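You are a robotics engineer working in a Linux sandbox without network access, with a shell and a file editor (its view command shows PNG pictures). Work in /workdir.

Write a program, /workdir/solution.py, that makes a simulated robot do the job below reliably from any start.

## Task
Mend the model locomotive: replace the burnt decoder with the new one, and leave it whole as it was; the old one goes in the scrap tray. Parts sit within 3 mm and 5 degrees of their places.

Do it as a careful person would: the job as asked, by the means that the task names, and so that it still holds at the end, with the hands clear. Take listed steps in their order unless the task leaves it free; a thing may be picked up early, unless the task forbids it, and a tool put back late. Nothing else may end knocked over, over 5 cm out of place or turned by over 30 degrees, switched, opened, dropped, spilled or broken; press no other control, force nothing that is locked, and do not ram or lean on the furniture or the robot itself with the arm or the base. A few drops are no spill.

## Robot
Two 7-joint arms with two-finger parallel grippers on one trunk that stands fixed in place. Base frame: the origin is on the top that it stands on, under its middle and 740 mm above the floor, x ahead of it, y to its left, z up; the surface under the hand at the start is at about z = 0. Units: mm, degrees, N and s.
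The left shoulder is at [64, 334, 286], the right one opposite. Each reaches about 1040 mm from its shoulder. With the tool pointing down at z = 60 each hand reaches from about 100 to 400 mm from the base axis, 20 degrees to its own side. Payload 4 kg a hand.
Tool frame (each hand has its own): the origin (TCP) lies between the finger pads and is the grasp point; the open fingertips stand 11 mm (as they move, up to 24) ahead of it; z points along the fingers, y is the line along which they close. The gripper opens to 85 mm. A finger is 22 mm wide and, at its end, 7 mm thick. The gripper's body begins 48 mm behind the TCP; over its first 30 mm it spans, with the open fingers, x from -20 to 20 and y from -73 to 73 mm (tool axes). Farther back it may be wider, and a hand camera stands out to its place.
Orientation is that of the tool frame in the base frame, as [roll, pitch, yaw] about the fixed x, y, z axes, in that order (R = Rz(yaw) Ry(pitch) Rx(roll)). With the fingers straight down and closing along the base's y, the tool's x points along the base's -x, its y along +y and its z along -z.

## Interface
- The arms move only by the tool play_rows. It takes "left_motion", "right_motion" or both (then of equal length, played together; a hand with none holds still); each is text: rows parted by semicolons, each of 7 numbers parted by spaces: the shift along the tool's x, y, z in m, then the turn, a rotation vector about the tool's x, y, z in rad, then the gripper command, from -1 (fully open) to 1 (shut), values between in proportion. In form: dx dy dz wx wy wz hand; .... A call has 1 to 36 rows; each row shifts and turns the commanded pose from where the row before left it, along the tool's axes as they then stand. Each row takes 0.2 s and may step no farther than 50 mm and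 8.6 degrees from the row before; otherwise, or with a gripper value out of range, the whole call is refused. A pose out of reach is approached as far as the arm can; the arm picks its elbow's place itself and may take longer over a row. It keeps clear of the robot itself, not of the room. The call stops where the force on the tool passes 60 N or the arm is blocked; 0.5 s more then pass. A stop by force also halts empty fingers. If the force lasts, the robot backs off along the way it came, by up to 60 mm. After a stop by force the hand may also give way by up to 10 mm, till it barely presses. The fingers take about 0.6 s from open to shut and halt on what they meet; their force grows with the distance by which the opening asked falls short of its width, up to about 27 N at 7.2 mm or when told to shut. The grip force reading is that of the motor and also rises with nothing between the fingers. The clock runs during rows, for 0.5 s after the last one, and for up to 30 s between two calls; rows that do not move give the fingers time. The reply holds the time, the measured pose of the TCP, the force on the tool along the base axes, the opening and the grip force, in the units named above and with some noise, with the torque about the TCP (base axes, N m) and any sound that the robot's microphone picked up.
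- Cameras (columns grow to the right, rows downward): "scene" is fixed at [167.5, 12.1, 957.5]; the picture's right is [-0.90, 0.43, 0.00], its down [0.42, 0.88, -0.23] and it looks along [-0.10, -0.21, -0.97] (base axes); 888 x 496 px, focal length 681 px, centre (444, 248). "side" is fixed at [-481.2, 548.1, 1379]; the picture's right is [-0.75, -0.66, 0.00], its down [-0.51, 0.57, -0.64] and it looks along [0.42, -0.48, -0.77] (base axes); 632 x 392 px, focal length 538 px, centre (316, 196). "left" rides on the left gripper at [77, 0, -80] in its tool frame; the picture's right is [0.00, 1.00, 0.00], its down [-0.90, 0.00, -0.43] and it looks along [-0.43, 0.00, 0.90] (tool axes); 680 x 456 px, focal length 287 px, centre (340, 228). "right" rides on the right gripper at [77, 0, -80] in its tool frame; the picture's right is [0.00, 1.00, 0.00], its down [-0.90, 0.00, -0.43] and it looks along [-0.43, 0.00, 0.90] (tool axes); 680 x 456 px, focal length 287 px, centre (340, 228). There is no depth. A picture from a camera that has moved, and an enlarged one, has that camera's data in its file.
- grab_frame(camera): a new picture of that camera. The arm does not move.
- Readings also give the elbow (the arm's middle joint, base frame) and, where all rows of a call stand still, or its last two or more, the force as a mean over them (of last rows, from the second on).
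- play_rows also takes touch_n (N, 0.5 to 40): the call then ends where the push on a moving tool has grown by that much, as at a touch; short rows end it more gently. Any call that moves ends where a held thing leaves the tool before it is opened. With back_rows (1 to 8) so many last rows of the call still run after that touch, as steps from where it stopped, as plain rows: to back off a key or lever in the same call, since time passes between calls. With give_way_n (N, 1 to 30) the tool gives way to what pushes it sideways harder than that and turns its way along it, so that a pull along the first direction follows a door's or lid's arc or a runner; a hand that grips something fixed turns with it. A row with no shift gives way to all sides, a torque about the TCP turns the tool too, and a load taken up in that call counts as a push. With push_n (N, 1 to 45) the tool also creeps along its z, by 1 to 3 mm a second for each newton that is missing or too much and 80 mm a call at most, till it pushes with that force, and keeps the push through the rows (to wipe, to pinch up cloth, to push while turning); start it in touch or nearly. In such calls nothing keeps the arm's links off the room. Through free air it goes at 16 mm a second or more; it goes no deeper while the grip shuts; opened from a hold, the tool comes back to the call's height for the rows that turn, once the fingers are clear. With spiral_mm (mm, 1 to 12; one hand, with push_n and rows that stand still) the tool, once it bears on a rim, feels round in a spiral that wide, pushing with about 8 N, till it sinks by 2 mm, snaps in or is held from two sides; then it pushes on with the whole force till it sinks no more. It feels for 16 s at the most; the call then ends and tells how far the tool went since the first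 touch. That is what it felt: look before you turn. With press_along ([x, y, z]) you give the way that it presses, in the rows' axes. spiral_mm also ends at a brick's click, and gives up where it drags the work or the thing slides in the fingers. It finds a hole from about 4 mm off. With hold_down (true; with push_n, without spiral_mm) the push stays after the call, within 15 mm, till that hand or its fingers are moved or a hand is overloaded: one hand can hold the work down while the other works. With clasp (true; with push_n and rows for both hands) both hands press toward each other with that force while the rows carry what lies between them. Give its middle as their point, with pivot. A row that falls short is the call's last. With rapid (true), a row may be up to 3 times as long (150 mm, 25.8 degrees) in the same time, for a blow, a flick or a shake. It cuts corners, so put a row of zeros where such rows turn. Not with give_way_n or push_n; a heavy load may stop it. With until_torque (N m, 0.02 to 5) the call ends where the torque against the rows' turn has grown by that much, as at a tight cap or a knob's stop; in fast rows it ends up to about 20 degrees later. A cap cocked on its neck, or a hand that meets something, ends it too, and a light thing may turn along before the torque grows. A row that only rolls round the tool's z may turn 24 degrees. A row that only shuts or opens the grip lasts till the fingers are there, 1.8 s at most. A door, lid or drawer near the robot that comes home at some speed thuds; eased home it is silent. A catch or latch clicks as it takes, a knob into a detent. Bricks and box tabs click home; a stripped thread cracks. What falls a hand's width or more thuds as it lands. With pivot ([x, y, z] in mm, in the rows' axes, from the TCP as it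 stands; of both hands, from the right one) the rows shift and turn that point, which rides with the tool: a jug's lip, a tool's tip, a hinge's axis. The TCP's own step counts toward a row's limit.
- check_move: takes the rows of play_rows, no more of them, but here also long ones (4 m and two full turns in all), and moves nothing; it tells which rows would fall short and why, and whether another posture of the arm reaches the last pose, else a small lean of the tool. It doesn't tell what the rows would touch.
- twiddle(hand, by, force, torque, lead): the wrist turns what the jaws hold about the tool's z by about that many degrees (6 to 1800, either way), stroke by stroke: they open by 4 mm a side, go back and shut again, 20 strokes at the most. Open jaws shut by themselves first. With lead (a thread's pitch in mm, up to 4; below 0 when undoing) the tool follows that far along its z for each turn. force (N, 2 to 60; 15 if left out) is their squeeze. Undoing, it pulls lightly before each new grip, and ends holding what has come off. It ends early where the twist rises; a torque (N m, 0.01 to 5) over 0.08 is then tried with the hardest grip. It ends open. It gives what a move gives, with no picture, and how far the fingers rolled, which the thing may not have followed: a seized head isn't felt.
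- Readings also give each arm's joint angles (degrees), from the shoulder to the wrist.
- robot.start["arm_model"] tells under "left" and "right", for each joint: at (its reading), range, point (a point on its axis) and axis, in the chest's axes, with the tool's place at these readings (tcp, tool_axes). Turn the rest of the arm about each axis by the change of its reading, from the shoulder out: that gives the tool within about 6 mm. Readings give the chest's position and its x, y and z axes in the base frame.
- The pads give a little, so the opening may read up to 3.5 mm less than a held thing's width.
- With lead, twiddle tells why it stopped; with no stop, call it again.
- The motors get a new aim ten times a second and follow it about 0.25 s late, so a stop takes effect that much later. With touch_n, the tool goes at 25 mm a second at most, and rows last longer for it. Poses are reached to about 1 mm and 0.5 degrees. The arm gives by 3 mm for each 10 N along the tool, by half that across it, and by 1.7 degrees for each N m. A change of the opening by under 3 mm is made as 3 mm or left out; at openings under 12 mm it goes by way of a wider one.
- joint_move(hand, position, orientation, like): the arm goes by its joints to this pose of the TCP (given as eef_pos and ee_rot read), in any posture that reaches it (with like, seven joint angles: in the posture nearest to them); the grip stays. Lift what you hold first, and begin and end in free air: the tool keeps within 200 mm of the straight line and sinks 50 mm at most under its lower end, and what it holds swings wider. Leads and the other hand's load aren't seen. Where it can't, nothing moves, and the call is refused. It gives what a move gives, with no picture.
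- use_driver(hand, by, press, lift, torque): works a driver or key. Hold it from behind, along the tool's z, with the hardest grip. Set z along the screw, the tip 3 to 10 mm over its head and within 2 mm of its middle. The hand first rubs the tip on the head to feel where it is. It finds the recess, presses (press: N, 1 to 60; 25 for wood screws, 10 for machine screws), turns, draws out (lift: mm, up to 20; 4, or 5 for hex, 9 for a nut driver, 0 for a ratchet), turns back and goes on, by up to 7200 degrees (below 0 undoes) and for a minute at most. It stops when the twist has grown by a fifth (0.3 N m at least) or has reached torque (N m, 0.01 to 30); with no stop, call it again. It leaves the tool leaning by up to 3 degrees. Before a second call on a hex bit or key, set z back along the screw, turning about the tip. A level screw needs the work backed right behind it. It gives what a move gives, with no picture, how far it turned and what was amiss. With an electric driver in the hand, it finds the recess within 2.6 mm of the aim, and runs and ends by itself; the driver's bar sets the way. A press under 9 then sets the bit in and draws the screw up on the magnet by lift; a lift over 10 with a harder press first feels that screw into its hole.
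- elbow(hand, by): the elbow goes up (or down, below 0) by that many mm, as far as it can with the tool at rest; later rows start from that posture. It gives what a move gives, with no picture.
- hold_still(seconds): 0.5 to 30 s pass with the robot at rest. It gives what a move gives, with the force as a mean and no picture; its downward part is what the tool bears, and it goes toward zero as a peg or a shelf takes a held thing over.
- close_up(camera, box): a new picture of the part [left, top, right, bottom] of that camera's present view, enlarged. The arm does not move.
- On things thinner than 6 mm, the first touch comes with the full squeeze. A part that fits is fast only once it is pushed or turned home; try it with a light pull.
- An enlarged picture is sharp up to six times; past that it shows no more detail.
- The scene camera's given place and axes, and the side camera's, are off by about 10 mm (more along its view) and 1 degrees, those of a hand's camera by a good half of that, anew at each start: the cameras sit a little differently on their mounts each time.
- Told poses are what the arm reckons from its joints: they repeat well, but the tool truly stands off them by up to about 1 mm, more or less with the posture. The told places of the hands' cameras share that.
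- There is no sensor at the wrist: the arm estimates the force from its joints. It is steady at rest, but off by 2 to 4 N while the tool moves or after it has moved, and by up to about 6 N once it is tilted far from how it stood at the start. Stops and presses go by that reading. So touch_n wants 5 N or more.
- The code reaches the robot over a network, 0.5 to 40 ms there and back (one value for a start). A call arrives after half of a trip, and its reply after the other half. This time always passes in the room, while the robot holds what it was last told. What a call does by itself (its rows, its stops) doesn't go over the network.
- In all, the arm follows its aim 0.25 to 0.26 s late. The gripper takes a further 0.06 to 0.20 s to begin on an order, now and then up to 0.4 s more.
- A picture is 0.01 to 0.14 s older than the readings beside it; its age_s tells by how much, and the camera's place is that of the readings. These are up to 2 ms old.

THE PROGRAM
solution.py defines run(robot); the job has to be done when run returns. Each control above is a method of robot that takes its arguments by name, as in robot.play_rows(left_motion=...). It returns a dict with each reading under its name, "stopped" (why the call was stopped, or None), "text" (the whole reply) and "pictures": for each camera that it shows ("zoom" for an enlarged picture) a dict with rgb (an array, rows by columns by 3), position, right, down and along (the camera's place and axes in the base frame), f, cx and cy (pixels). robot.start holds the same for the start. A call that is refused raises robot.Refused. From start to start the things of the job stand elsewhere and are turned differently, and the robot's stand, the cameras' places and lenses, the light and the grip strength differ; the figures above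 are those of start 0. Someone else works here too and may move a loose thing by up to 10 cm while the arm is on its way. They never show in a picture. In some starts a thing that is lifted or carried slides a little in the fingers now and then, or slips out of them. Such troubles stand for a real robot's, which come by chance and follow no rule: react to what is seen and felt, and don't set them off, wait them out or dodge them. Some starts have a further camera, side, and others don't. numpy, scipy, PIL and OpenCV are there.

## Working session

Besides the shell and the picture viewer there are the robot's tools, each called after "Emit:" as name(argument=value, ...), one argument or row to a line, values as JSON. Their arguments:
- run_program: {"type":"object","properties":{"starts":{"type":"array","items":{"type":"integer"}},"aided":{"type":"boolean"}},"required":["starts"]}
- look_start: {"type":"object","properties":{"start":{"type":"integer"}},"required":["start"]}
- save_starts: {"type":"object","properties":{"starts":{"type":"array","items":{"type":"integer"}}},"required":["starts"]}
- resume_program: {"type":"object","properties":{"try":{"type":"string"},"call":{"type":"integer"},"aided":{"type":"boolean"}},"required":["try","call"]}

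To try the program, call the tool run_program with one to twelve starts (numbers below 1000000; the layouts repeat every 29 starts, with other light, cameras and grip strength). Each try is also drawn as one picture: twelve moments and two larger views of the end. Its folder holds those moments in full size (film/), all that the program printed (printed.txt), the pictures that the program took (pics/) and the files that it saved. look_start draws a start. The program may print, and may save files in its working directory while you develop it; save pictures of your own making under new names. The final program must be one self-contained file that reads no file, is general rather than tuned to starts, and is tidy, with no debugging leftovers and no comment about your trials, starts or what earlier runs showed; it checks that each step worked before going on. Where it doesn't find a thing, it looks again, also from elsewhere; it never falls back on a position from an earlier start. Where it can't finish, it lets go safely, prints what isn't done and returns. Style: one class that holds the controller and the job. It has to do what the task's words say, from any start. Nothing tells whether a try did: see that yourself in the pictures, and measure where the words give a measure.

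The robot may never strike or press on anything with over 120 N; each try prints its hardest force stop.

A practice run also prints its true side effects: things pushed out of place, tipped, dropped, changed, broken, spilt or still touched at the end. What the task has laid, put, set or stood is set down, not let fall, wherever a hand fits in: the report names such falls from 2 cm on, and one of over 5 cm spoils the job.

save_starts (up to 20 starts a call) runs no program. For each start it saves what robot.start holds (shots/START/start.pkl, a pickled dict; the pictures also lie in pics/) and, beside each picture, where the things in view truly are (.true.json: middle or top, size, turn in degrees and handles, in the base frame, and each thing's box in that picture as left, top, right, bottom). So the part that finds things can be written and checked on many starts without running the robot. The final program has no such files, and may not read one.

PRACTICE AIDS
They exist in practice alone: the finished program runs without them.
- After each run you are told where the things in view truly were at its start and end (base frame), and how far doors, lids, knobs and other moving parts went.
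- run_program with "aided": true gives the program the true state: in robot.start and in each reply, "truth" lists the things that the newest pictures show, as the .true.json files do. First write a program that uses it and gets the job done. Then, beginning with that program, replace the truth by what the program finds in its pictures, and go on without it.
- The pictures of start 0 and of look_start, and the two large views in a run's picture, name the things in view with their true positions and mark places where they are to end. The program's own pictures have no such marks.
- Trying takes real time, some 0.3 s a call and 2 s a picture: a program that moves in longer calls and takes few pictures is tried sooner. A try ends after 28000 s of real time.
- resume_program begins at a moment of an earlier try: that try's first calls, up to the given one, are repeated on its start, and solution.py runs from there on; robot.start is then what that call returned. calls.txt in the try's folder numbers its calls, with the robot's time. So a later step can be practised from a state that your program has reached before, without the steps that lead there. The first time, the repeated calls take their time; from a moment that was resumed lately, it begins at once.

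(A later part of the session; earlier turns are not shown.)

Emit:
resume_program(
  try="007_start4",
  call=44,
  aided=true,
)

```text
start 4: the program ran to its end; ended at 68 s after 39 calls; force stops 0; side effects: lc burnt is still touched; picture: runs/011_start4/film.png
truly, at the start (base frame, mm): new decoder middle [280.0, -278.0, 10.0], turned 179.0 degrees; locomotive shell middle [180.0, -220.0, 79.0], turned -90.0 degrees; scrap top [68.0, -123.0, 4.0], turned 95.0 degrees; locomotive leaflet middle [429.0, -170.0, 133.0], turned -90.0 degrees; locomotive chassis middle [180.0, -220.0, 46.0], turned -90.0 degrees
truly, at the end (base frame, mm): new decoder middle [280.0, -278.0, 10.0], turned 179.0 degrees; locomotive shell middle [255.0, -17.0, 29.0], turned -90.0 degrees; burnt decoder middle [180.0, -244.0, 78.0], turned -90.0 degrees; scrap top [68.0, -123.0, 4.0], turned 95.0 degrees; locomotive chassis middle [180.0, -221.0, 46.0], turned -90.0 degrees; scrap tray middle [68.0, -123.0, 11.0], turned 95.0 degrees; antistatic pad middle [160.0, -55.0, 6.0], turned -90.0 degrees; locomotive leaflet middle [429.0, -170.0, 133.0], turned -90.0 degrees; blue plug middle [179.0, 80.0, 7.0], turned -90.0 degrees; blue lead middle [65.0, 109.0, 3.0]; blue plug middle [179.0, 138.0, 7.0], turned -90.0 degrees
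er', [180.0, -241.0, 66.0], -90.0, 7, [54.0, 78.0]), ('otive chassis', [180.0, -220.0, 46.0], -90.0, 0, [19.0, 73.0])]
   left [179.9, -251.8, 78.6] [180.0, 7.6, -90.2] F [0.9, 0.7, 0.0] T [-0.11, 0.13, -0.01] w 18.0 28.5 t 58.6 None []
         [('burnt decoder', [180.0, -241.0, 66.0], -90.0, 8, [54.0, 78.0]), ('otive chassis', [180.0, -220.0, 46.0], -90.0, 0, [19.0, 73.0])]
   left [179.9, -252.2, 78.7] [180.0, 8.8, -90.1] F [0.6, 2.8, 0.7] T [-0.01, 0.12, 0.02] w 18.0 29.3 t 59.8 None []
         [('burnt decoder', [180.0, -242.0, 67.0], -90.0, 9, [54.0, 79.0]), ('otive chassis', [180.0, -220.0, 46.0], -90.0, 0, [19.0, 73.0])]
   left [179.8, -253.4, 78.8] [-180.0, 9.6, -90.1] F [0.3, -0.8, -1.1] T [-0.17, 0.1, 0.01] w 18.0 28.9 t 61.0 None []
         [('burnt decoder', [180.0, -243.0, 67.0], -90.0, 10, [55.0, 79.0]), ('otive chassis', [180.0, -221.0, 46.0], -90.0, 0, [19.0, 73.0])]
   left [179.6, -252.8, 79.4] [-180.0, 9.7, -90.1] F [0.2, 0.7, -3.9] T [-0.14, 0.07, -0.01] w 18.0 28.9 t 62.2 None []
         [('burnt decoder', [180.0, -242.0, 68.0], -90.0, 10, [55.0, 80.0]), ('otive chassis', [180.0, -221.0, 46.0], -90.0, 1, [18.0, 74.0])]
   left [179.7, -254.2, 83.1] [-180.0, 9.6, -90.1] F [-0.5, -0.7, 1.3] T [-0.02, -0.08, -0.07] w 18.0 28.9 t 63.5 None []
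      > heard: pop
         [('burnt decoder', [180.0, -244.0, 71.0], -90.0, 10, [59.0, 84.0]), ('otive chassis', [180.0, -221.0, 46.0], -90.0, 0, [19.0, 73.0])]
   left [179.7, -253.7, 84.1] [-180.0, 9.7, -90.1] F [-0.3, -0.5, 0.1] T [0.02, -0.1, -0.09] w 18.0 29.1 t 64.7 None []
         [('burnt decoder', [180.0, -243.0, 72.0], -90.0, 10, [60.0, 85.0]), ('otive chassis', [180.0, -221.0, 46.0], -90.0, 0, [19.0, 73.0])]
   left [179.6, -254.7, 86.6] [-180.0, 9.7, -90.1] F [0.6, -1.0, 0.1] T [0.12, 0.04, 0.01] w 18.0 28.5 t 65.9 None []
         [('burnt decoder', [180.0, -244.0, 75.0], -90.0, 10, [62.0, 87.0]), ('otive chassis', [180.0, -221.0, 46.0], -90.0, 0, [19.0, 73.0])]
   left [179.9, -254.6, 88.5] [-180.0, 9.6, -90.1] F [1.0, -0.1, -0.3] T [-0.01, 0.03, -0.01] w 18.0 28.9 t 67.0 None []
         [('burnt decoder', [180.0, -244.0, 77.0], -90.0, 10, [64.0, 89.0]), ('otive chassis', [180.0, -221.0, 46.0], -90.0, 0, [19.0, 73.0])]
   left [179.6, -254.8, 90.4] [-180.0, 9.6, -90.1] F [0.6, -0.3, -0.7] T [-0.02, -0.05, -0.08] w 18.0 28.9 t 68.2 None []
         [('burnt decoder', [180.0, -244.0, 78.0], -90.0, 10, [66.0, 91.0]), ('otive chassis', [180.0, -221.0, 46.0], -90.0, 0, [19.0, 73.0])]
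```

```bash
cd /workdir; grep -v '^$' runs/011_start4/printed.txt | cut -c1-200
```

```text
   left [180.0, -248.7, 86.1] [179.8, -0.1, -90.2] F [0.2, 0.8, 0.0] T [-0.32, 0.1, 0.08] w 21.9 0.0 t 45.8 None []
   left [180.1, -248.4, 77.1] [179.9, 0.0, -90.2] F [-0.3, 0.1, 0.6] T [-0.12, -0.11, 0.01] w 21.9 0.0 t 47.8 stopped in row 7 (left hand): the force on the tool changed by as much as was asked; the c
      > stopped in row 7 (left hand): the force on the tool changed by as much as was asked; the commanded pose now lies on the row's line, as far along as the tool got
         [('burnt decoder', [180.0, -240.0, 64.0], -90.0, 0, [54.0, 74.0]), ('otive chassis', [180.0, -220.0, 46.0], -90.0, 0, [19.0, 73.0])]
   left [179.9, -248.6, 77.4] [179.8, -0.1, -90.2] F [-1.3, -0.3, 0.3] T [-0.17, -0.18, -0.03] w 18.0 29.2 t 49.0 None []
         [('burnt decoder', [180.0, -240.0, 64.0], -90.0, 0, [54.0, 74.0]), ('otive chassis', [180.0, -220.0, 46.0], -90.0, 0, [19.0, 73.0])]
   left [179.9, -248.7, 77.4] [179.8, 0.4, -90.2] F [-0.9, -0.1, -0.7] T [-0.19, -0.15, -0.05] w 18.0 28.6 t 50.3 None []
         [('burnt decoder', [180.0, -240.0, 64.0], -90.0, 1, [54.0, 74.0]), ('otive chassis', [180.0, -220.0, 46.0], -90.0, 0, [19.0, 73.0])]
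   left [179.6, -249.4, 77.5] [179.9, 1.4, -90.2] F [-0.3, -1.1, -1.0] T [-0.08, -0.11, -0.04] w 18.0 28.5 t 51.5 None []
         [('burnt decoder', [180.0, -240.0, 64.0], -90.0, 1, [54.0, 75.0]), ('otive chassis', [180.0, -220.0, 46.0], -90.0, 0, [19.0, 73.0])]
   left [179.6, -249.9, 77.6] [179.9, 2.6, -90.2] F [-0.1, -0.5, -0.6] T [-0.04, -0.08, 0.04] w 18.0 28.7 t 52.7 None []
         [('burnt decoder', [180.0, -240.0, 65.0], -90.0, 3, [54.0, 75.0]), ('otive chassis', [180.0, -220.0, 46.0], -90.0, 0, [19.0, 73.0])]
   left [179.6, -250.3, 77.8] [179.9, 3.7, -90.2] F [0.3, 0.7, -0.7] T [-0.05, -0.05, 0.03] w 18.0 28.7 t 53.9 None []
         [('burnt decoder', [180.0, -241.0, 65.0], -90.0, 4, [54.0, 76.0]), ('otive chassis', [180.0, -220.0, 46.0], -90.0, 0, [19.0, 73.0])]
   left [179.7, -250.5, 78.2] [179.9, 4.7, -90.2] F [0.7, 0.7, 0.1] T [-0.03, -0.06, -0.01] w 18.0 28.8 t 55.0 None []
         [('burnt decoder', [180.0, -241.0, 65.0], -90.0, 5, [54.0, 77.0]), ('otive chassis', [180.0, -220.0, 46.0], -90.0, 0, [19.0, 73.0])]
   left [179.8, -251.0, 78.2] [179.9, 5.7, -90.2] F [1.2, 1.2, -0.6] T [-0.07, 0.07, -0.05] w 18.0 28.4 t 56.2 None []
         [('burnt decoder', [180.0, -241.0, 66.0], -90.0, 6, [54.0, 77.0]), ('otive chassis', [180.0, -220.0, 46.0], -90.0, 0, [19.0, 73.0])]
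   left [179.8, -251.3, 78.3] [-180.0, 6.6, -90.2] F [0.9, 0.6, -0.3] T [-0.15, 0.06, -0.04] w 18.0 28.6 t 57.4 None []
         [('burnt decoder', [180.0, -241.0, 66.0], -90.0, 7, [54.0, 78.0]), ('otive chassis', [180.0, -220.0, 46.0], -90.0, 0, [19.0, 73.0])]
   left [179.9, -251.8, 78.6] [180.0, 7.6, -90.2] F [0.9, 0.7, 0.0] T [-0.11, 0.13, -0.01] w 18.0 28.5 t 58.6 None []
         [('burnt decoder', [180.0, -241.0, 66.0], -90.0, 8, [54.0, 78.0]), ('otive chassis', [180.0, -220.0, 46.0], -90.0, 0, [19.0, 73.0])]
   left [179.9, -252.2, 78.7] [180.0, 8.8, -90.1] F [0.6, 2.8, 0.7] T [-0.01, 0.12, 0.02] w 18.0 29.3 t 59.8 None []
         [('burnt decoder', [180.0, -242.0, 67.0], -90.0, 9, [54.0, 79.0]), ('otive chassis', [180.0, -220.0, 46.0], -90.0, 0, [19.0, 73.0])]
   left [179.8, -253.4, 78.8] [-180.0, 9.6, -90.1] F [0.3, -0.8, -1.1] T [-0.17, 0.1, 0.01] w 18.0 28.9 t 61.0 None []
         [('burnt decoder', [180.0, -243.0, 67.0], -90.0, 10, [55.0, 79.0]), ('otive chassis', [180.0, -221.0, 46.0], -90.0, 0, [19.0, 73.0])]
   left [179.6, -252.8, 79.4] [-180.0, 9.7, -90.1] F [0.2, 0.7, -3.9] T [-0.14, 0.07, -0.01] w 18.0 28.9 t 62.2 None []
         [('burnt decoder', [180.0, -242.0, 68.0], -90.0, 10, [55.0, 80.0]), ('otive chassis', [180.0, -221.0, 46.0], -90.0, 1, [18.0, 74.0])]
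   left [179.7, -254.2, 83.1] [-180.0, 9.6, -90.1] F [-0.5, -0.7, 1.3] T [-0.02, -0.08, -0.07] w 18.0 28.9 t 63.5 None []
      > heard: pop
         [('burnt decoder', [180.0, -244.0, 71.0], -90.0, 10, [59.0, 84.0]), ('otive chassis', [180.0, -221.0, 46.0], -90.0, 0, [19.0, 73.0])]
   left [179.7, -253.7, 84.1] [-180.0, 9.7, -90.1] F [-0.3, -0.5, 0.1] T [0.02, -0.1, -0.09] w 18.0 29.1 t 64.7 None []
         [('burnt decoder', [180.0, -243.0, 72.0], -90.0, 10, [60.0, 85.0]), ('otive chassis', [180.0, -221.0, 46.0], -90.0, 0, [19.0, 73.0])]
   left [179.6, -254.7, 86.6] [-180.0, 9.7, -90.1] F [0.6, -1.0, 0.1] T [0.12, 0.04, 0.01] w 18.0 28.5 t 65.9 None []
         [('burnt decoder', [180.0, -244.0, 75.0], -90.0, 10, [62.0, 87.0]), ('otive chassis', [180.0, -221.0, 46.0], -90.0, 0, [19.0, 73.0])]
   left [179.9, -254.6, 88.5] [-180.0, 9.6, -90.1] F [1.0, -0.1, -0.3] T [-0.01, 0.03, -0.01] w 18.0 28.9 t 67.0 None []
         [('burnt decoder', [180.0, -244.0, 77.0], -90.0, 10, [64.0, 89.0]), ('otive chassis', [180.0, -221.0, 46.0], -90.0, 0, [19.0, 73.0])]
   left [179.6, -254.8, 90.4] [-180.0, 9.6, -90.1] F [0.6, -0.3, -0.7] T [-0.02, -0.05, -0.08] w 18.0 28.9 t 68.2 None []
         [('burnt decoder', [180.0, -244.0, 78.0], -90.0, 10, [66.0, 91.0]), ('otive chassis', [180.0, -221.0, 46.0], -90.0, 0, [19.0, 73.0])]
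```

```bash
cd /workdir
cat > col.py <<'E'
import numpy as np, cv2, pickle
from scipy.spatial.transform import Rotation as Rot

def unit(v): return np.asarray(v, float)/np.linalg.norm(v)
def rz(a): return Rot.from_euler('z', a, degrees=True).as_matrix()
def wrap(a): return (a + 180.) % 360. - 180.
def down(h, lean=0.): return Rot.from_euler('ZYX', [h, lean, 180], degrees=True).as_matrix()
SH = np.array([60., 330.])
def heading(p, R):
    b = np.degrees(np.arctan2(p[1]-SH[1], p[0]-SH[0]))
    return b + wrap(np.degrees(np.arctan2(R[1,1], R[0,1])) + 90 - b)
class Dev:
    def __init__(s, robot):
        s.r = robot; s.last = robot.start; s.g = {'left': -1., 'right': -1.}
        s.cmd = {h: s.pose(h) for h in s.g}; s.data = {}
    def pose(s, h='left'):
        return np.array(s.last[h+'_eef_pos'], float), Rot.from_euler('xyz', s.last[h+'_ee_rot'], degrees=True).as_matrix()
    def play(s, rows, h='left', **k):
        t = '; '.join(' '.join('%.7f' % v for v in r) for r in rows)
        L = s.last = s.r.play_rows(**{h+'_motion': t}, **k)
        print('  ', h[0], L[h+'_eef_pos'], L[h+'_ee_rot'], 'F', L[h+'_wrist_force'], 'w', L[h+'_gripper_width'], 't', L['time_s'])
        l=['      > '+l[:200] for l in L['text'].split('\n') if not (l.startswith(('left_','right_','chest','time_s','left joints','right joints')))]
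        if l: print('\n'.join(l))
        return L
    def go(s, p, R=None, h='left', step=40., astep=8., still=0, **k):
        p0, R0 = s.cmd[h]; p = np.array(p, float); R = R0 if R is None else R
        h0, h1 = heading(p0, R0), heading(p, R)
        if h == 'right': h1 = h0 + wrap(h1-h0)
        T0, T1 = rz(-h0) @ R0, rz(-h1) @ R
        rv = Rot.from_matrix(T0.T @ T1).as_rotvec()
        n = int(max(1, np.ceil(np.linalg.norm(p-p0)/step), np.ceil(np.hypot(h1-h0, np.degrees(np.linalg.norm(rv)))/astep)))
        Rs = [rz(h0+(h1-h0)*i/n) @ T0 @ Rot.from_rotvec(rv*i/n).as_matrix() for i in range(n+1)]
        rows = [[*(Rs[i].T @ (p-p0)/n/1000), *Rot.from_matrix(Rs[i].T @ Rs[i+1]).as_rotvec(), s.g[h]] for i in range(n)] + [[0]*6+[s.g[h]]]*still
        s.cmd[h] = (p, R)
        while rows:
            o = s.play(rows[:36], h, **k); rows = rows[36:]
            if o['stopped'] or 'out of reach' in o['text']:
                s.cmd[h] = s.pose(h); break
        return s.last
    def hand(s, w, h='left'):
        s.g[h] = float(np.clip(1 - 2*w/85., -1, 1))
        return s.play([[0]*6+[s.g[h]]], h)
    def pic(s, name, X=None, k=1, cam='left'):
        if X is None:
            o = s.r.grab_frame(camera=cam); p = o['pictures'][cam]
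        else:
            P, R = s.pose(cam); d = R.T @ (np.array(X)-P) - [77,0,-80]
            z = d @ [-.4295,0,.9031]; u = np.array([340+286.6*d[1]/z, 228+286.6*(d @ [-.9031,0,-.4295])/z])
            w = np.array([340,228])/k; u = np.clip(u, w, np.array([680,456])-w)
            o = s.r.close_up(camera=cam, box=[int(round(v)) for v in (*(u-w), *(u+w))]); p = o['pictures']['zoom']
        s.data[name] = dict(pic=p, pos=s.last[cam+'_eef_pos'], rot=s.last[cam+'_ee_rot'], w=s.last[cam+'_gripper_width'], truth=o.get('truth'), o={a:b for a,b in o.items() if a not in('pictures','truth')})
        s.truth = getattr(s, 'truth', {})
        for t in o.get('truth') or []: s.truth[t['name']] = t
        return p
    def show(s, *keys):
        print('        ', [(t['name'][-13:], t['centre'], t['yaw'], t['tilt'], t['foot_top_z']) for t in s.truth.values() if any(k in t['name'] for k in keys)])
    def dump(s): pickle.dump(s.data, open('data.pkl','wb'))
E
cat > s10.py <<'E'
def run(robot):
    d = Dev(robot)
    try: job(d)
    finally: d.dump()
def job(d):
    d.go([420,-450,380], down(180), 'right')
    d.go([455,-50,385], down(180))
    d.go([200,-150,400], down(180)); d.pic('o1'); d.pic('o1z', [170,-150,0], 1.6)
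    d.show('new','tray','pad','leaflet')
    d.go([230,-220,230], down(180)); d.pic('c1', [180,-220,80], 2)
    d.go([190,-170,220], down(270)); d.pic('c2', [180,-220,80], 1.7); d.pic('o2')
    d.go([170,-100,380], down(270)); d.pic('o3')
    d.go([170,-100,380], down(360)); d.pic('o4')
    X = np.array(d.truth['new decoder']['centre'])
    for i, h in enumerate((300, 230)):
        R = down(h, -10)
        d.go(np.r_[np.clip(X[0],130,230), max(X[1]+20,-260), 210], R); d.pic('n%d'%i, X, 4)
    d.show('new')
    d.hand(55)
    d.go([180,-224,150], down(270)); d.pic('c3', [180,-235,80], 1.3)
    d.go([180,-224,80], down(270), step=20, still=2); d.hand(0); d.pic('g1')
    d.go([180,-224,88], step=1.5); d.go([180,-224,118], step=10); d.pic('g2'); d.show('shell','chassis')
    if X[1] < -50: P, h = [175, 25], 360
    else: P, h = [180,-224], 270
    d.go([175,25,118], down(360), step=25); d.pic('g3'); d.show('shell','new')
    if X[1] < -50:
        d.go([175,25,40], step=20); d.go([175,25,24], step=2, touch_n=5); d.hand(55); d.go([175,25,150]); d.pic('s1',[175,25,30],1.5); d.show('shell')
        d.go([180,-200,140], down(270)); d.pic('b1',[180,-240,60],2.5)
        d.hand(28)
        d.go([180,-240,110], down(270)); d.pic('b2',[180,-248,65],3)
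        d.go([180,-240,86], step=10, still=2); d.pic('b3',[180,-246,68],3); d.hand(0)
        p,R = d.cmd['left']; piv = p+R@[0,0,26]; R2 = down(270,9); p2 = piv-R2@[0,0,26]
        d.go(p2, R2, astep=1.5); d.go(p2+[0,-1,8], step=0.7); d.go(p2+[0,-1,20], step=4); d.pic('b4',[180,-246,75],3); d.show('burnt','chassis')
        d.go([180,-200,110], down(270)); d.pic('b5',[180,-245,58],3)
        T = np.array(d.truth['scrap tray']['centre'])
        d.go([T[0]+10,T[1],110], down(300), step=25); d.pic('t1'); d.show('burnt','tray')
        T = np.array(d.truth['scrap tray']['centre'])
        d.go([T[0]+10,T[1],45], step=20); d.go([T[0]+10,T[1],25], step=2, touch_n=5); d.hand(28); d.go([T[0]+10,T[1],140]); d.pic('t2',T,2); d.show('burnt','tray','new')
        d.hand(55); d.go([175,25,150], down(360)); d.pic('s2'); d.show('shell')
        S = d.truth['locomotive shell']['centre']
        d.go([S[0]+4,S[1],29], step=20, still=2); d.hand(0); d.go([175,25,118], step=20)
    d.go([180,-224,118], down(270), step=25); d.pic('g4'); d.show('shell','chassis','new')
    d.go([180,-224,95], step=10, still=2); d.pic('g5')
    for z in (88,84,80,76,72,68): d.go([180,-224,z], step=1.5, still=2)
    d.go([180,-224,79], step=3); d.hand(55); d.go([180,-224,200]); d.pic('e1'); d.show('shell','chassis','new','tray')
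E
cat col.py s10.py > solution.py
```

```text
(no output)
```

Emit:
run_program(
  starts=[0,2,6,16],
  aided=true,
)

```text
start 0: the program ran to its end; ended at 184 s after 88 calls; force stops 1, the hardest at 70 N; side effects: none; picture: runs/012_start0/film.png
truly, at the start (base frame, mm): new decoder middle [272.0, -247.0, 10.0], turned 47.0 degrees; locomotive shell middle [180.0, -220.0, 79.0], turned -90.0 degrees; scrap top [91.0, -194.0, 4.0], turned 78.0 degrees; locomotive leaflet middle [407.0, -227.0, 133.0], turned -88.0 degrees; locomotive chassis middle [180.0, -220.0, 46.0], turned -90.0 degrees; scrap tray middle [91.0, -194.0, 11.0], turned 78.0 degrees; antistatic pad middle [160.0, -55.0, 6.0], turned -90.0 degrees; wiring chart middle [469.0, 295.0, 145.0], turned -90.0 degrees; blue plug middle [179.0, 80.0, 7.0], turned -90.0 degrees
truly, at the end (base frame, mm): new decoder middle [272.0, -247.0, 10.0], turned 47.0 degrees; locomotive shell middle [172.0, -233.0, 90.0], turned -78.0 degrees; scrap top [91.0, -194.0, 4.0], turned 78.0 degrees; locomotive chassis middle [176.0, -220.0, 45.0], turned -84.0 degrees; scrap tray middle [91.0, -194.0, 11.0], turned 78.0 degrees; antistatic pad middle [160.0, -55.0, 6.0], turned -90.0 degrees; locomotive leaflet middle [407.0, -227.0, 133.0], turned -88.0 degrees; blue plug middle [179.0, 80.0, 7.0], turned -90.0 degrees; blue plug middle [179.0, 138.0, 7.0], turned -90.0 degrees; blue lead middle [65.0, 109.0, 3.0]; yellow plug middle [176.0, 204.0, 7.0], turned -90.0 degrees; yellow lead middle [65.0, 233.0, 3.0]; yellow plug middle [176.0, 262.0, 7.0], turned -90.0 degrees

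      > left hand out of reach, approached as far as the arm can: row 12 (row 12: the arm would meet the other arm; short by 21.0 mm and 8.0 degrees)
      > stops so far: 2, the hardest at 70 N
      > stopped in row 12 (left hand): the arm was blocked; the commanded pose is now the measured one
         [('new decoder', [272.0, -247.0, 10.0], 47.0, 0, [0.0, 20.0]), ('omotive shell', [182.0, -222.0, 80.0], -93.0, 2, [50.0, 111.0]), ('otive chassis', [182.0, -222.0, 47.0], -93.0, 2, [18.0, 76.0])]
   l [188.7, -148.6, 121.6] [-177.4, 10.6, -82.9] F [2.0, 11.0, 8.9] w 0.0 t 158.1
      > left hand out of reach, approached as far as the arm can: row 1 (row 1: the arm would meet the other arm; short by 5.0 mm and 0.0 degrees)
      > stops so far: 2, the hardest at 70 N
   l [190.2, -151.0, 123.6] [-176.9, 11.2, -83.0] F [1.5, 33.6, 22.4] w 0.0 t 167.8
      > stops so far: 2, the hardest at 70 N
   l [190.5, -151.9, 124.4] [-176.9, 11.1, -82.9] F [2.7, 32.5, 23.0] w 0.0 t 172.7
      > stops so far: 2, the hardest at 70 N
   l [191.0, -151.6, 122.3] [-176.9, 11.0, -83.0] F [2.7, 32.7, 25.2] w 0.0 t 174.2
      > stops so far: 2, the hardest at 70 N
   l [191.5, -150.7, 118.1] [-176.8, 10.8, -82.8] F [4.9, 31.0, 25.8] w 0.0 t 175.8
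      > stops so far: 2, the hardest at 70 N
   l [192.0, -150.2, 114.6] [-176.7, 10.7, -82.8] F [3.9, 31.6, 25.5] w 0.0 t 177.3
      > stops so far: 2, the hardest at 70 N
   l [192.5, -149.4, 111.0] [-176.7, 10.6, -82.9] F [2.9, 33.2, 25.8] w 0.0 t 178.8
      > stops so far: 2, the hardest at 70 N
   l [192.9, -148.8, 106.8] [-176.7, 10.3, -82.8] F [4.5, 32.9, 24.8] w 0.0 t 180.3
      > stops so far: 2, the hardest at 70 N
   l [190.3, -152.7, 111.5] [-177.2, 10.2, -82.8] F [4.1, 29.0, 12.7] w 0.0 t 181.7
      > stops so far: 2, the hardest at 70 N
   l [190.8, -151.0, 112.5] [-177.2, 10.1, -83.3] F [0.9, 2.0, 1.4] w 55.7 t 183.7
      > heard: pop
      > stops so far: 2, the hardest at 70 N
   l [188.7, -158.1, 126.7] [-177.3, 10.1, -82.8] F [2.3, -0.3, 1.9] w 55.7 t 184.4
      > left hand out of reach, approached as far as the arm can: row 1 (row 1: the arm would meet the other arm; short by 11.0 mm and 0.0 degrees)
      > stops so far: 2, the hardest at 70 N
         [('new decoder', [272.0, -247.0, 10.0], 47.0, 0, [0.0, 20.0]), ('omotive shell', [172.0, -233.0, 90.0], -78.0, 8, [52.0, 127.0]), ('otive chassis', [176.0, -220.0, 45.0], -84.0, 2, [15.0, 75.0]), ('scrap tray', [91.0, -194.0, 11.0], 78.0, 0, [0.0, 22.0])]

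start 2: the program ran to its end; ended at 83 s after 75 calls; force stops 0; side effects: none; picture: runs/012_start2/film.png
truly, at the start (base frame, mm): new decoder middle [249.0, -224.0, 10.0], turned 11.0 degrees; locomotive shell middle [180.0, -220.0, 79.0], turned -90.0 degrees; scrap top [68.0, -166.0, 4.0], turned -37.0 degrees; locomotive leaflet middle [397.0, -226.0, 133.0], turned -90.0 degrees; locomotive chassis middle [180.0, -220.0, 46.0], turned -90.0 degrees
truly, at the end (base frame, mm): new decoder middle [249.0, -224.0, 10.0], turned 11.0 degrees; locomotive shell middle [180.0, -221.0, 79.0], turned -90.0 degrees; burnt decoder middle [78.0, -167.0, 14.0], turned -60.0 degrees; scrap top [68.0, -166.0, 4.0], turned -37.0 degrees; locomotive chassis middle [180.0, -221.0, 46.0], turned -90.0 degrees; scrap tray middle [68.0, -166.0, 11.0], turned -37.0 degrees; locomotive leaflet middle [397.0, -226.0, 133.0], turned -90.0 degrees; antistatic pad middle [160.0, -55.0, 6.0], turned -90.0 degrees; blue plug middle [179.0, 80.0, 7.0], turned -90.0 degrees; blue lead middle [65.0, 109.0, 3.0]; blue plug middle [179.0, 138.0, 7.0], turned -90.0 degrees
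0.1] F [-0.1, 0.4, 0.9] w 18.0 t 52.7
   l [78.2, -167.0, 36.8] [179.9, 0.1, -60.1] F [-0.3, 0.3, 1.6] w 18.0 t 54.6
      > stopped in row 7 (left hand): the force on the tool changed by as much as was asked; the commanded pose now lies on the row's line, as far along as the tool got
   l [78.2, -167.0, 36.7] [179.9, 0.1, -60.1] F [-0.2, 0.3, 1.1] w 28.0 t 55.7
   l [78.4, -166.1, 140.5] [179.9, 0.0, -60.1] F [-0.5, 1.0, -0.2] w 28.0 t 57.0
         [('new decoder', [249.0, -224.0, 10.0], 11.0, 0, [0.0, 20.0]), ('scrap tray', [68.0, -166.0, 11.0], -37.0, 0, [0.0, 22.0]), ('burnt decoder', [78.0, -167.0, 14.0], -60.0, 0, [4.0, 24.0])]
   l [78.4, -166.1, 140.6] [179.9, 0.0, -60.1] F [-0.5, 0.9, 0.1] w 54.8 t 58.1
   l [173.7, 25.5, 150.1] [179.9, 0.1, 0.3] F [-0.9, -0.7, 0.5] w 54.8 t 60.2
         [('omotive shell', [172.0, 25.0, 29.0], 0.0, 0, [0.0, 57.0])]
   l [174.9, 25.5, 29.2] [-179.9, 0.0, 0.1] F [-0.4, 0.3, 1.6] w 54.8 t 62.5
   l [174.9, 25.4, 29.3] [-179.9, 0.0, 0.1] F [-0.5, 0.3, 1.7] w 38.0 t 64.1
   l [174.6, 25.6, 118.1] [-179.9, 0.0, 0.1] F [-0.7, 0.5, -2.2] w 38.0 t 65.6
   l [179.7, -223.9, 117.7] [-179.9, 0.1, -89.7] F [0.6, 0.7, 1.6] w 38.0 t 68.5
         [('new decoder', [249.0, -224.0, 10.0], 11.0, 0, [0.0, 20.0]), ('omotive shell', [180.0, -221.0, 117.0], -90.0, 0, [88.0, 145.0]), ('otive chassis', [180.0, -221.0, 46.0], -90.0, 0, [19.0, 73.0])]
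   l [179.3, -223.1, 95.5] [-179.9, -0.1, -89.5] F [-1.7, -0.9, 2.0] w 38.0 t 70.0
   l [179.2, -223.6, 88.4] [-179.9, 0.0, -89.5] F [-0.7, 0.4, 1.0] w 38.0 t 71.9
   l [179.5, -223.7, 84.2] [-179.9, -0.1, -89.5] F [-1.0, 1.1, 1.5] w 38.0 t 73.4
   l [179.6, -224.1, 81.3] [-179.9, 0.0, -89.5] F [-1.6, 0.6, 3.4] w 38.0 t 74.9
   l [179.7, -224.3, 81.2] [-179.9, 0.0, -89.5] F [-2.2, 2.8, 9.3] w 38.0 t 76.4
   l [179.9, -224.4, 81.0] [-179.9, -0.1, -89.5] F [-2.7, 3.4, 15.4] w 38.0 t 77.9
   l [179.8, -224.1, 80.2] [-179.9, -0.1, -89.6] F [-2.5, 6.0, 21.2] w 38.0 t 79.4
      > heard: snap
   l [179.8, -224.2, 80.3] [-179.9, -0.1, -89.6] F [-1.0, 0.0, 3.0] w 38.0 t 80.7
   l [179.7, -224.1, 80.2] [-179.9, -0.1, -89.9] F [-1.0, 0.6, 2.0] w 55.2 t 81.8
   l [179.3, -223.3, 201.5] [-179.9, -0.1, -89.9] F [-1.5, 0.7, -1.4] w 55.2 t 83.2
         [('new decoder', [249.0, -224.0, 10.0], 11.0, 0, [0.0, 20.0]), ('omotive shell', [180.0, -221.0, 79.0], -90.0, 0, [51.0, 108.0]), ('otive chassis', [180.0, -221.0, 46.0], -90.0, 0, [19.0, 73.0]), ('scrap tray', [68.0, -166.0, 11.0], -37.0, 0, [0.0, 22.0])]

start 6: the program ran to its end; ended at 80 s after 75 calls; force stops 0; side effects: none; picture: runs/012_start6/film.png
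truly, at the start (base frame, mm): new decoder middle [41.0, -241.0, 10.0], turned 47.0 degrees; locomotive shell middle [180.0, -220.0, 79.0], turned -90.0 degrees; scrap top [68.0, -113.0, 4.0], turned 84.0 degrees; locomotive leaflet middle [411.0, -259.0, 133.0], turned -86.0 degrees; wiring chart middle [469.0, 295.0, 145.0], turned -90.0 degrees; locomotive chassis middle [180.0, -220.0, 46.0], turned -90.0 degrees
truly, at the end (base frame, mm): new decoder middle [41.0, -241.0, 10.0], turned 47.0 degrees; locomotive shell middle [180.0, -220.0, 79.0], turned -90.0 degrees; burnt decoder middle [64.0, -123.0, 13.0], turned -60.0 degrees; scrap top [70.0, -113.0, 4.0], turned 84.0 degrees; locomotive chassis middle [180.0, -221.0, 46.0], turned -90.0 degrees; scrap tray middle [70.0, -113.0, 11.0], turned 84.0 degrees; locomotive leaflet middle [411.0, -259.0, 133.0], turned -86.0 degrees; antistatic pad middle [160.0, -55.0, 6.0], turned -90.0 degrees; blue plug middle [179.0, 80.0, 7.0], turned -90.0 degrees; blue lead middle [65.0, 109.0, 3.0]; blue plug middle [179.0, 138.0, 7.0], turned -90.0 degrees
.3, 45.9] [179.8, 0.2, -59.9] F [1.0, 1.0, 0.7] w 17.9 t 50.2
   l [78.4, -113.9, 36.9] [179.8, 0.2, -59.9] F [0.8, 1.4, 1.6] w 17.9 t 52.0
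      > stopped in row 6 (left hand): the force on the tool changed by as much as was asked; the commanded pose now lies on the row's line, as far along as the tool got
   l [78.4, -113.9, 36.8] [179.8, 0.2, -59.9] F [0.9, 1.4, 1.3] w 28.2 t 52.9
   l [77.2, -112.3, 140.0] [179.7, 0.0, -59.9] F [0.9, 0.4, 0.7] w 28.2 t 54.0
         [('new decoder', [41.0, -241.0, 10.0], 47.0, 0, [0.0, 20.0]), ('scrap tray', [70.0, -113.0, 11.0], 84.0, 0, [0.0, 22.0]), ('burnt decoder', [64.0, -123.0, 13.0], -60.0, 90, [4.0, 22.0])]
   l [77.1, -112.3, 140.0] [179.7, 0.0, -60.0] F [1.0, 0.3, 1.1] w 54.7 t 54.9
   l [173.8, 25.7, 150.0] [179.8, 0.1, 0.2] F [0.1, 0.4, 1.9] w 54.7 t 57.0
         [('omotive shell', [169.0, 24.0, 29.0], 0.0, 0, [0.0, 57.0])]
   l [172.7, 24.6, 29.3] [-180.0, 0.0, 0.0] F [0.8, 2.1, 2.0] w 54.7 t 59.3
   l [172.5, 24.5, 29.4] [-179.9, -0.1, 0.0] F [1.0, 1.0, 3.0] w 38.1 t 60.7
   l [173.7, 25.8, 118.9] [179.8, -0.3, 0.1] F [0.4, 0.4, 0.1] w 38.1 t 62.2
   l [180.0, -223.4, 118.6] [-179.9, -0.1, -89.8] F [-0.1, 1.5, 1.1] w 38.1 t 65.1
         [('new decoder', [41.0, -241.0, 10.0], 47.0, 0, [0.0, 20.0]), ('omotive shell', [180.0, -220.0, 118.0], -90.0, 0, [89.0, 146.0]), ('otive chassis', [180.0, -220.0, 46.0], -90.0, 0, [19.0, 73.0])]
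   l [179.4, -223.1, 95.6] [-179.8, -0.1, -89.8] F [0.4, 1.1, 0.7] w 38.1 t 66.6
   l [179.7, -223.8, 88.7] [-179.8, -0.1, -89.8] F [1.6, 1.4, 1.1] w 38.1 t 68.5
   l [179.8, -223.4, 85.0] [-179.8, -0.1, -89.8] F [1.2, 0.7, 1.4] w 38.1 t 70.0
   l [179.6, -223.6, 81.1] [-179.8, 0.0, -89.8] F [0.4, 1.9, 2.0] w 38.1 t 71.5
   l [179.7, -223.8, 80.9] [-179.9, 0.0, -89.8] F [-0.1, 4.0, 9.1] w 38.1 t 73.1
   l [179.8, -223.9, 80.8] [-179.9, 0.0, -89.8] F [-0.8, 6.7, 16.1] w 38.1 t 74.6
   l [179.9, -223.8, 80.2] [-179.9, 0.0, -89.8] F [-1.0, 9.2, 20.5] w 38.1 t 76.1
      > heard: snap
   l [179.9, -223.8, 80.2] [-179.9, 0.0, -89.8] F [0.7, 1.8, 2.3] w 38.1 t 77.4
   l [179.9, -223.8, 80.1] [-179.9, 0.0, -89.8] F [0.6, 1.8, 2.0] w 54.7 t 78.3
   l [179.3, -222.8, 201.3] [-179.9, 0.0, -89.8] F [0.4, -0.6, 0.8] w 54.7 t 79.6
         [('new decoder', [41.0, -241.0, 10.0], 47.0, 0, [0.0, 20.0]), ('omotive shell', [180.0, -220.0, 79.0], -90.0, 0, [51.0, 108.0]), ('otive chassis', [180.0, -221.0, 46.0], -90.0, 0, [19.0, 73.0]), ('scrap tray', [70.0, -113.0, 11.0], 84.0, 0, [0.0, 22.0])]

start 16: the program ran to its end; ended at 48 s after 43 calls; force stops 0; side effects: lc chassis was pushed out of place; picture: runs/012_start16/film.png
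truly, at the start (base frame, mm): new decoder middle [134.0, -8.0, 8.0], turned -116.0 degrees; locomotive shell middle [180.0, -220.0, 79.0], turned -90.0 degrees; scrap top [66.0, -175.0, 4.0], turned -88.0 degrees; locomotive leaflet middle [355.0, -241.0, 133.0], turned -98.0 degrees; locomotive chassis middle [180.0, -220.0, 46.0], turned -90.0 degrees; scrap tray middle [66.0, -175.0, 11.0], turned -88.0 degrees; wiring chart middle [469.0, 295.0, 145.0], turned -90.0 degrees; antistatic pad middle [176.0, -34.0, 6.0], turned -76.0 degrees
truly, at the end (base frame, mm): new decoder middle [134.0, -8.0, 8.0], turned -116.0 degrees; locomotive shell middle [223.0, -36.0, 33.0], turned -54.0 degrees; burnt decoder middle [249.0, -272.0, 48.0], turned -96.0 degrees; scrap top [66.0, -175.0, 4.0], turned -88.0 degrees; locomotive chassis middle [244.0, -251.0, 31.0], turned -96.0 degrees; scrap tray middle [66.0, -175.0, 11.0], turned -88.0 degrees; locomotive leaflet middle [364.0, -242.0, 133.0], turned -97.0 degrees; antistatic pad middle [173.0, -32.0, 6.0], turned -81.0 degrees; blue plug middle [179.0, 80.0, 7.0], turned -90.0 degrees; blue lead middle [65.0, 109.0, 3.0]; blue plug middle [179.0, 138.0, 7.0], turned -90.0 degrees
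 -87.9] F [2.3, 1.3, 1.4] w 0.0 t 33.5
      > left hand out of reach, approached as far as the arm can: row 8 (row 8: the arm would meet the other arm; short by 6.0 mm and 2.0 degrees)
      > hardest press of base, trunk or arm so far: 58 N
      > stops so far: 3
         [('new decoder', [134.0, -8.0, 8.0], -116.0, 41, [-5.0, 22.0]), ('omotive shell', [223.0, -36.0, 33.0], -54.0, 77, [-9.0, 74.0]), ('otive chassis', [244.0, -251.0, 31.0], -96.0, 24, [-5.0, 67.0])]
   l [180.1, -224.3, 95.4] [-180.0, 0.2, -87.8] F [-0.3, 1.1, 1.2] w 0.0 t 35.0
      > hardest press of base, trunk or arm so far: 58 N
      > stops so far: 3
   l [180.3, -224.0, 88.9] [-180.0, 0.3, -87.8] F [0.2, 1.2, 1.8] w 0.0 t 37.0
      > hardest press of base, trunk or arm so far: 58 N
      > stops so far: 3
   l [180.6, -224.5, 84.1] [-180.0, 0.3, -87.8] F [0.0, 0.9, 2.3] w 0.0 t 38.6
      > hardest press of base, trunk or arm so far: 58 N
      > stops so far: 3
   l [180.0, -224.0, 80.4] [-180.0, 0.3, -87.8] F [0.2, 1.0, 1.5] w 0.0 t 40.1
      > hardest press of base, trunk or arm so far: 58 N
      > stops so far: 3
   l [180.3, -224.0, 76.6] [-180.0, 0.3, -87.8] F [-0.5, 1.0, 1.7] w 0.0 t 41.6
      > hardest press of base, trunk or arm so far: 58 N
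      > stops so far: 3
   l [180.1, -224.2, 73.1] [-180.0, 0.3, -87.8] F [-0.4, 0.9, 1.7] w 0.0 t 43.2
      > hardest press of base, trunk or arm so far: 58 N
      > stops so far: 3
   l [180.4, -224.0, 69.1] [-180.0, 0.2, -87.8] F [-0.9, 0.9, 0.7] w 0.0 t 44.7
      > hardest press of base, trunk or arm so far: 58 N
      > stops so far: 3
   l [180.5, -223.8, 80.2] [180.0, 0.2, -87.9] F [-1.0, -0.1, -0.3] w 0.0 t 46.0
      > hardest press of base, trunk or arm so far: 58 N
      > stops so far: 3
   l [180.4, -223.9, 80.3] [-180.0, 0.2, -87.8] F [-1.1, 0.0, -0.3] w 55.5 t 47.4
      > hardest press of base, trunk or arm so far: 58 N
      > stops so far: 3
   l [179.9, -224.1, 104.6] [-180.0, 0.1, -87.8] F [-0.2, 0.8, -0.7] w 55.5 t 48.1
      > left hand out of reach, approached as far as the arm can: row 1 (row 1: the arm would meet the other arm; short by 6.0 mm and 0.0 degrees)
      > hardest press of base, trunk or arm so far: 58 N
      > stops so far: 3
         [('new decoder', [134.0, -8.0, 8.0], -116.0, 41, [-5.0, 22.0]), ('omotive shell', [223.0, -36.0, 33.0], -54.0, 77, [-9.0, 74.0]), ('otive chassis', [244.0, -251.0, 31.0], -96.0, 24, [-5.0, 67.0]), ('scrap tray', [66.0, -175.0, 11.0], -88.0, 0, [0.0, 22.0])]
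```

```bash
cd /workdir; python3 -c "
import pickle
for s in (0,2,6,16):
    d=pickle.load(open(f'runs/012_start{s}/data.pkl','rb'))
    o=d['o1']['o']; print(s,o['right_elbow'],o['right_joint angles'],o['left_elbow'],o['left_joint angles'])
"; head -24 runs/012_start0/printed.txt | cut -c1-180;  cat > dm.py <<'E'
import cv2,numpy as np,sys,pickle
# dm.py cols run:name run:name ...
cols=int(sys.argv[1]); a=[]; cache={}
for n in sys.argv[2:]:
    r,ks=n.split(':')
    if r not in cache: cache[r]=pickle.load(open(f'runs/{r}/data.pkl','rb'))
    for k in ks.split(','):
        im=cache[r][k]['pic']['rgb'][:,:,::-1]
        s=min(680/im.shape[1],456/im.shape[0]); im=cv2.resize(im,None,fx=s,fy=s,interpolation=cv2.INTER_AREA)
        o=np.zeros((456,680,3),np.uint8); o[:im.shape[0],:im.shape[1]]=im
        cv2.putText(o,r+':'+k,(5,20),0,0.6,(0,255,255),2); a.append(o)
while len(a)%cols: a.append(a[0]*0)
cv2.imwrite('v/t.png',np.vstack([np.hstack(a[i:i+cols]) for i in range(0,len(a),cols)]))
E
python3 dm.py 3 012_start2:o1,o3,o4,c1,c2,t2 012_start16:o1,n0,n1
```

```text
   r [420.2, -450.1, 379.5] [180.0, -0.1, -180.0] F [0.4, 0.2, -1.2] w 85.1 t 1.7
   l [455.2, -49.5, 385.4] [-179.9, 0.0, -179.9] F [2.5, -1.1, -2.0] w 85.1 t 2.7
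   l [267.7, -123.5, 395.5] [-180.0, 0.1, -180.0] F [1.8, 0.1, 0.7] w 85.1 t 4.4
      > left hand out of reach, approached as far as the arm can: row 6 (row 6: the arm would meet the other arm; short by 34.0 mm and 0.0 degrees)
         [('new decoder', [272.0, -247.0, 10.0], 47.0, 0, [0.0, 20.0]), ('otive leaflet', [407.0, -227.0, 133.0], -88.0, 0, [0.0, 265.0]), ('ntistatic pad', [160.0, -55.0, 6.0], -9
   l [268.3, -123.4, 394.4] [-180.0, 0.0, -180.0] F [1.5, -0.1, 1.5] w 85.1 t 5.2
      > left hand out of reach, approached as far as the arm can: row 1 (row 1: the arm would meet the other arm; short by 38.0 mm and 0.0 degrees)
   l [268.3, -123.3, 394.6] [-180.0, 0.0, -180.0] F [1.6, 0.0, 1.5] w 85.1 t 5.9
      > left hand out of reach, approached as far as the arm can: row 1 (row 1: the arm would meet the other arm; short by 16.0 mm and 8.0 degrees)
   l [268.3, -123.3, 394.5] [-180.0, 0.0, -180.0] F [1.4, 0.2, 1.3] w 85.1 t 6.7
      > left hand out of reach, approached as far as the arm can: row 1 (row 1: the arm would meet the other arm; short by 9.0 mm and 8.0 degrees)
   l [261.4, -122.2, 394.1] [-179.9, 0.0, -168.1] F [2.5, -0.9, 1.1] w 85.1 t 10.2
      > left hand out of reach, approached as far as the arm can: row 2 (row 2: the arm would meet the other arm; short by 2.0 mm and 4.0 degrees)
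   l [261.7, -122.1, 394.3] [-179.9, 0.0, -168.2] F [2.4, -1.0, 1.1] w 85.1 t 10.9
      > left hand out of reach, approached as far as the arm can: row 1 (row 1: the arm would meet the other arm; short by 15.0 mm and 8.0 degrees)
   l [261.6, -122.1, 394.2] [-179.9, 0.0, -168.2] F [2.5, -1.0, 1.2] w 85.1 t 11.7
      > left hand out of reach, approached as far as the arm can: row 1 (row 1: the arm would meet the other arm; short by 36.0 mm and 7.0 degrees)
         [('new decoder', [272.0, -247.0, 10.0], 47.0, 0, [0.0, 20.0])]
   l [261.6, -122.2, 394.2] [-179.9, 0.0, -168.2] F [2.6, -1.1, 0.9] w 55.2 t 12.9
   l [261.6, -122.2, 394.2] [-179.9, 0.0, -168.2] F [2.6, -1.1, 0.8] w 55.2 t 13.6
      > left hand out of reach, approached as far as the arm can: row 1 (row 1: the arm would meet the other arm; short by 28.0 mm and 8.0 degrees)
   l [261.6, -122.2, 394.2] [-179.9, 0.0, -168.2] F [2.6, -0.8, 1.0] w 55.2 t 14.3
      > left hand out of reach, approached as far as the arm can: row 1 (row 1: the arm would meet the other arm; short by 19.0 mm and 4.0 degrees)
   l [261.6, -122.2, 394.1] [-179.9, 0.0, -168.2] F [2.4, -1.2, 0.9] w 0.0 t 15.7
Traceback (most recent call last):
  File "<string>", line 5, in <module>
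    o=d['o1']['o']; print(s,o['right_elbow'],o['right_joint angles'],o['left_elbow'],o['left_joint angles'])
                            ~^^^^^^^^^^^^^^^
KeyError: 'right_elbow'
```

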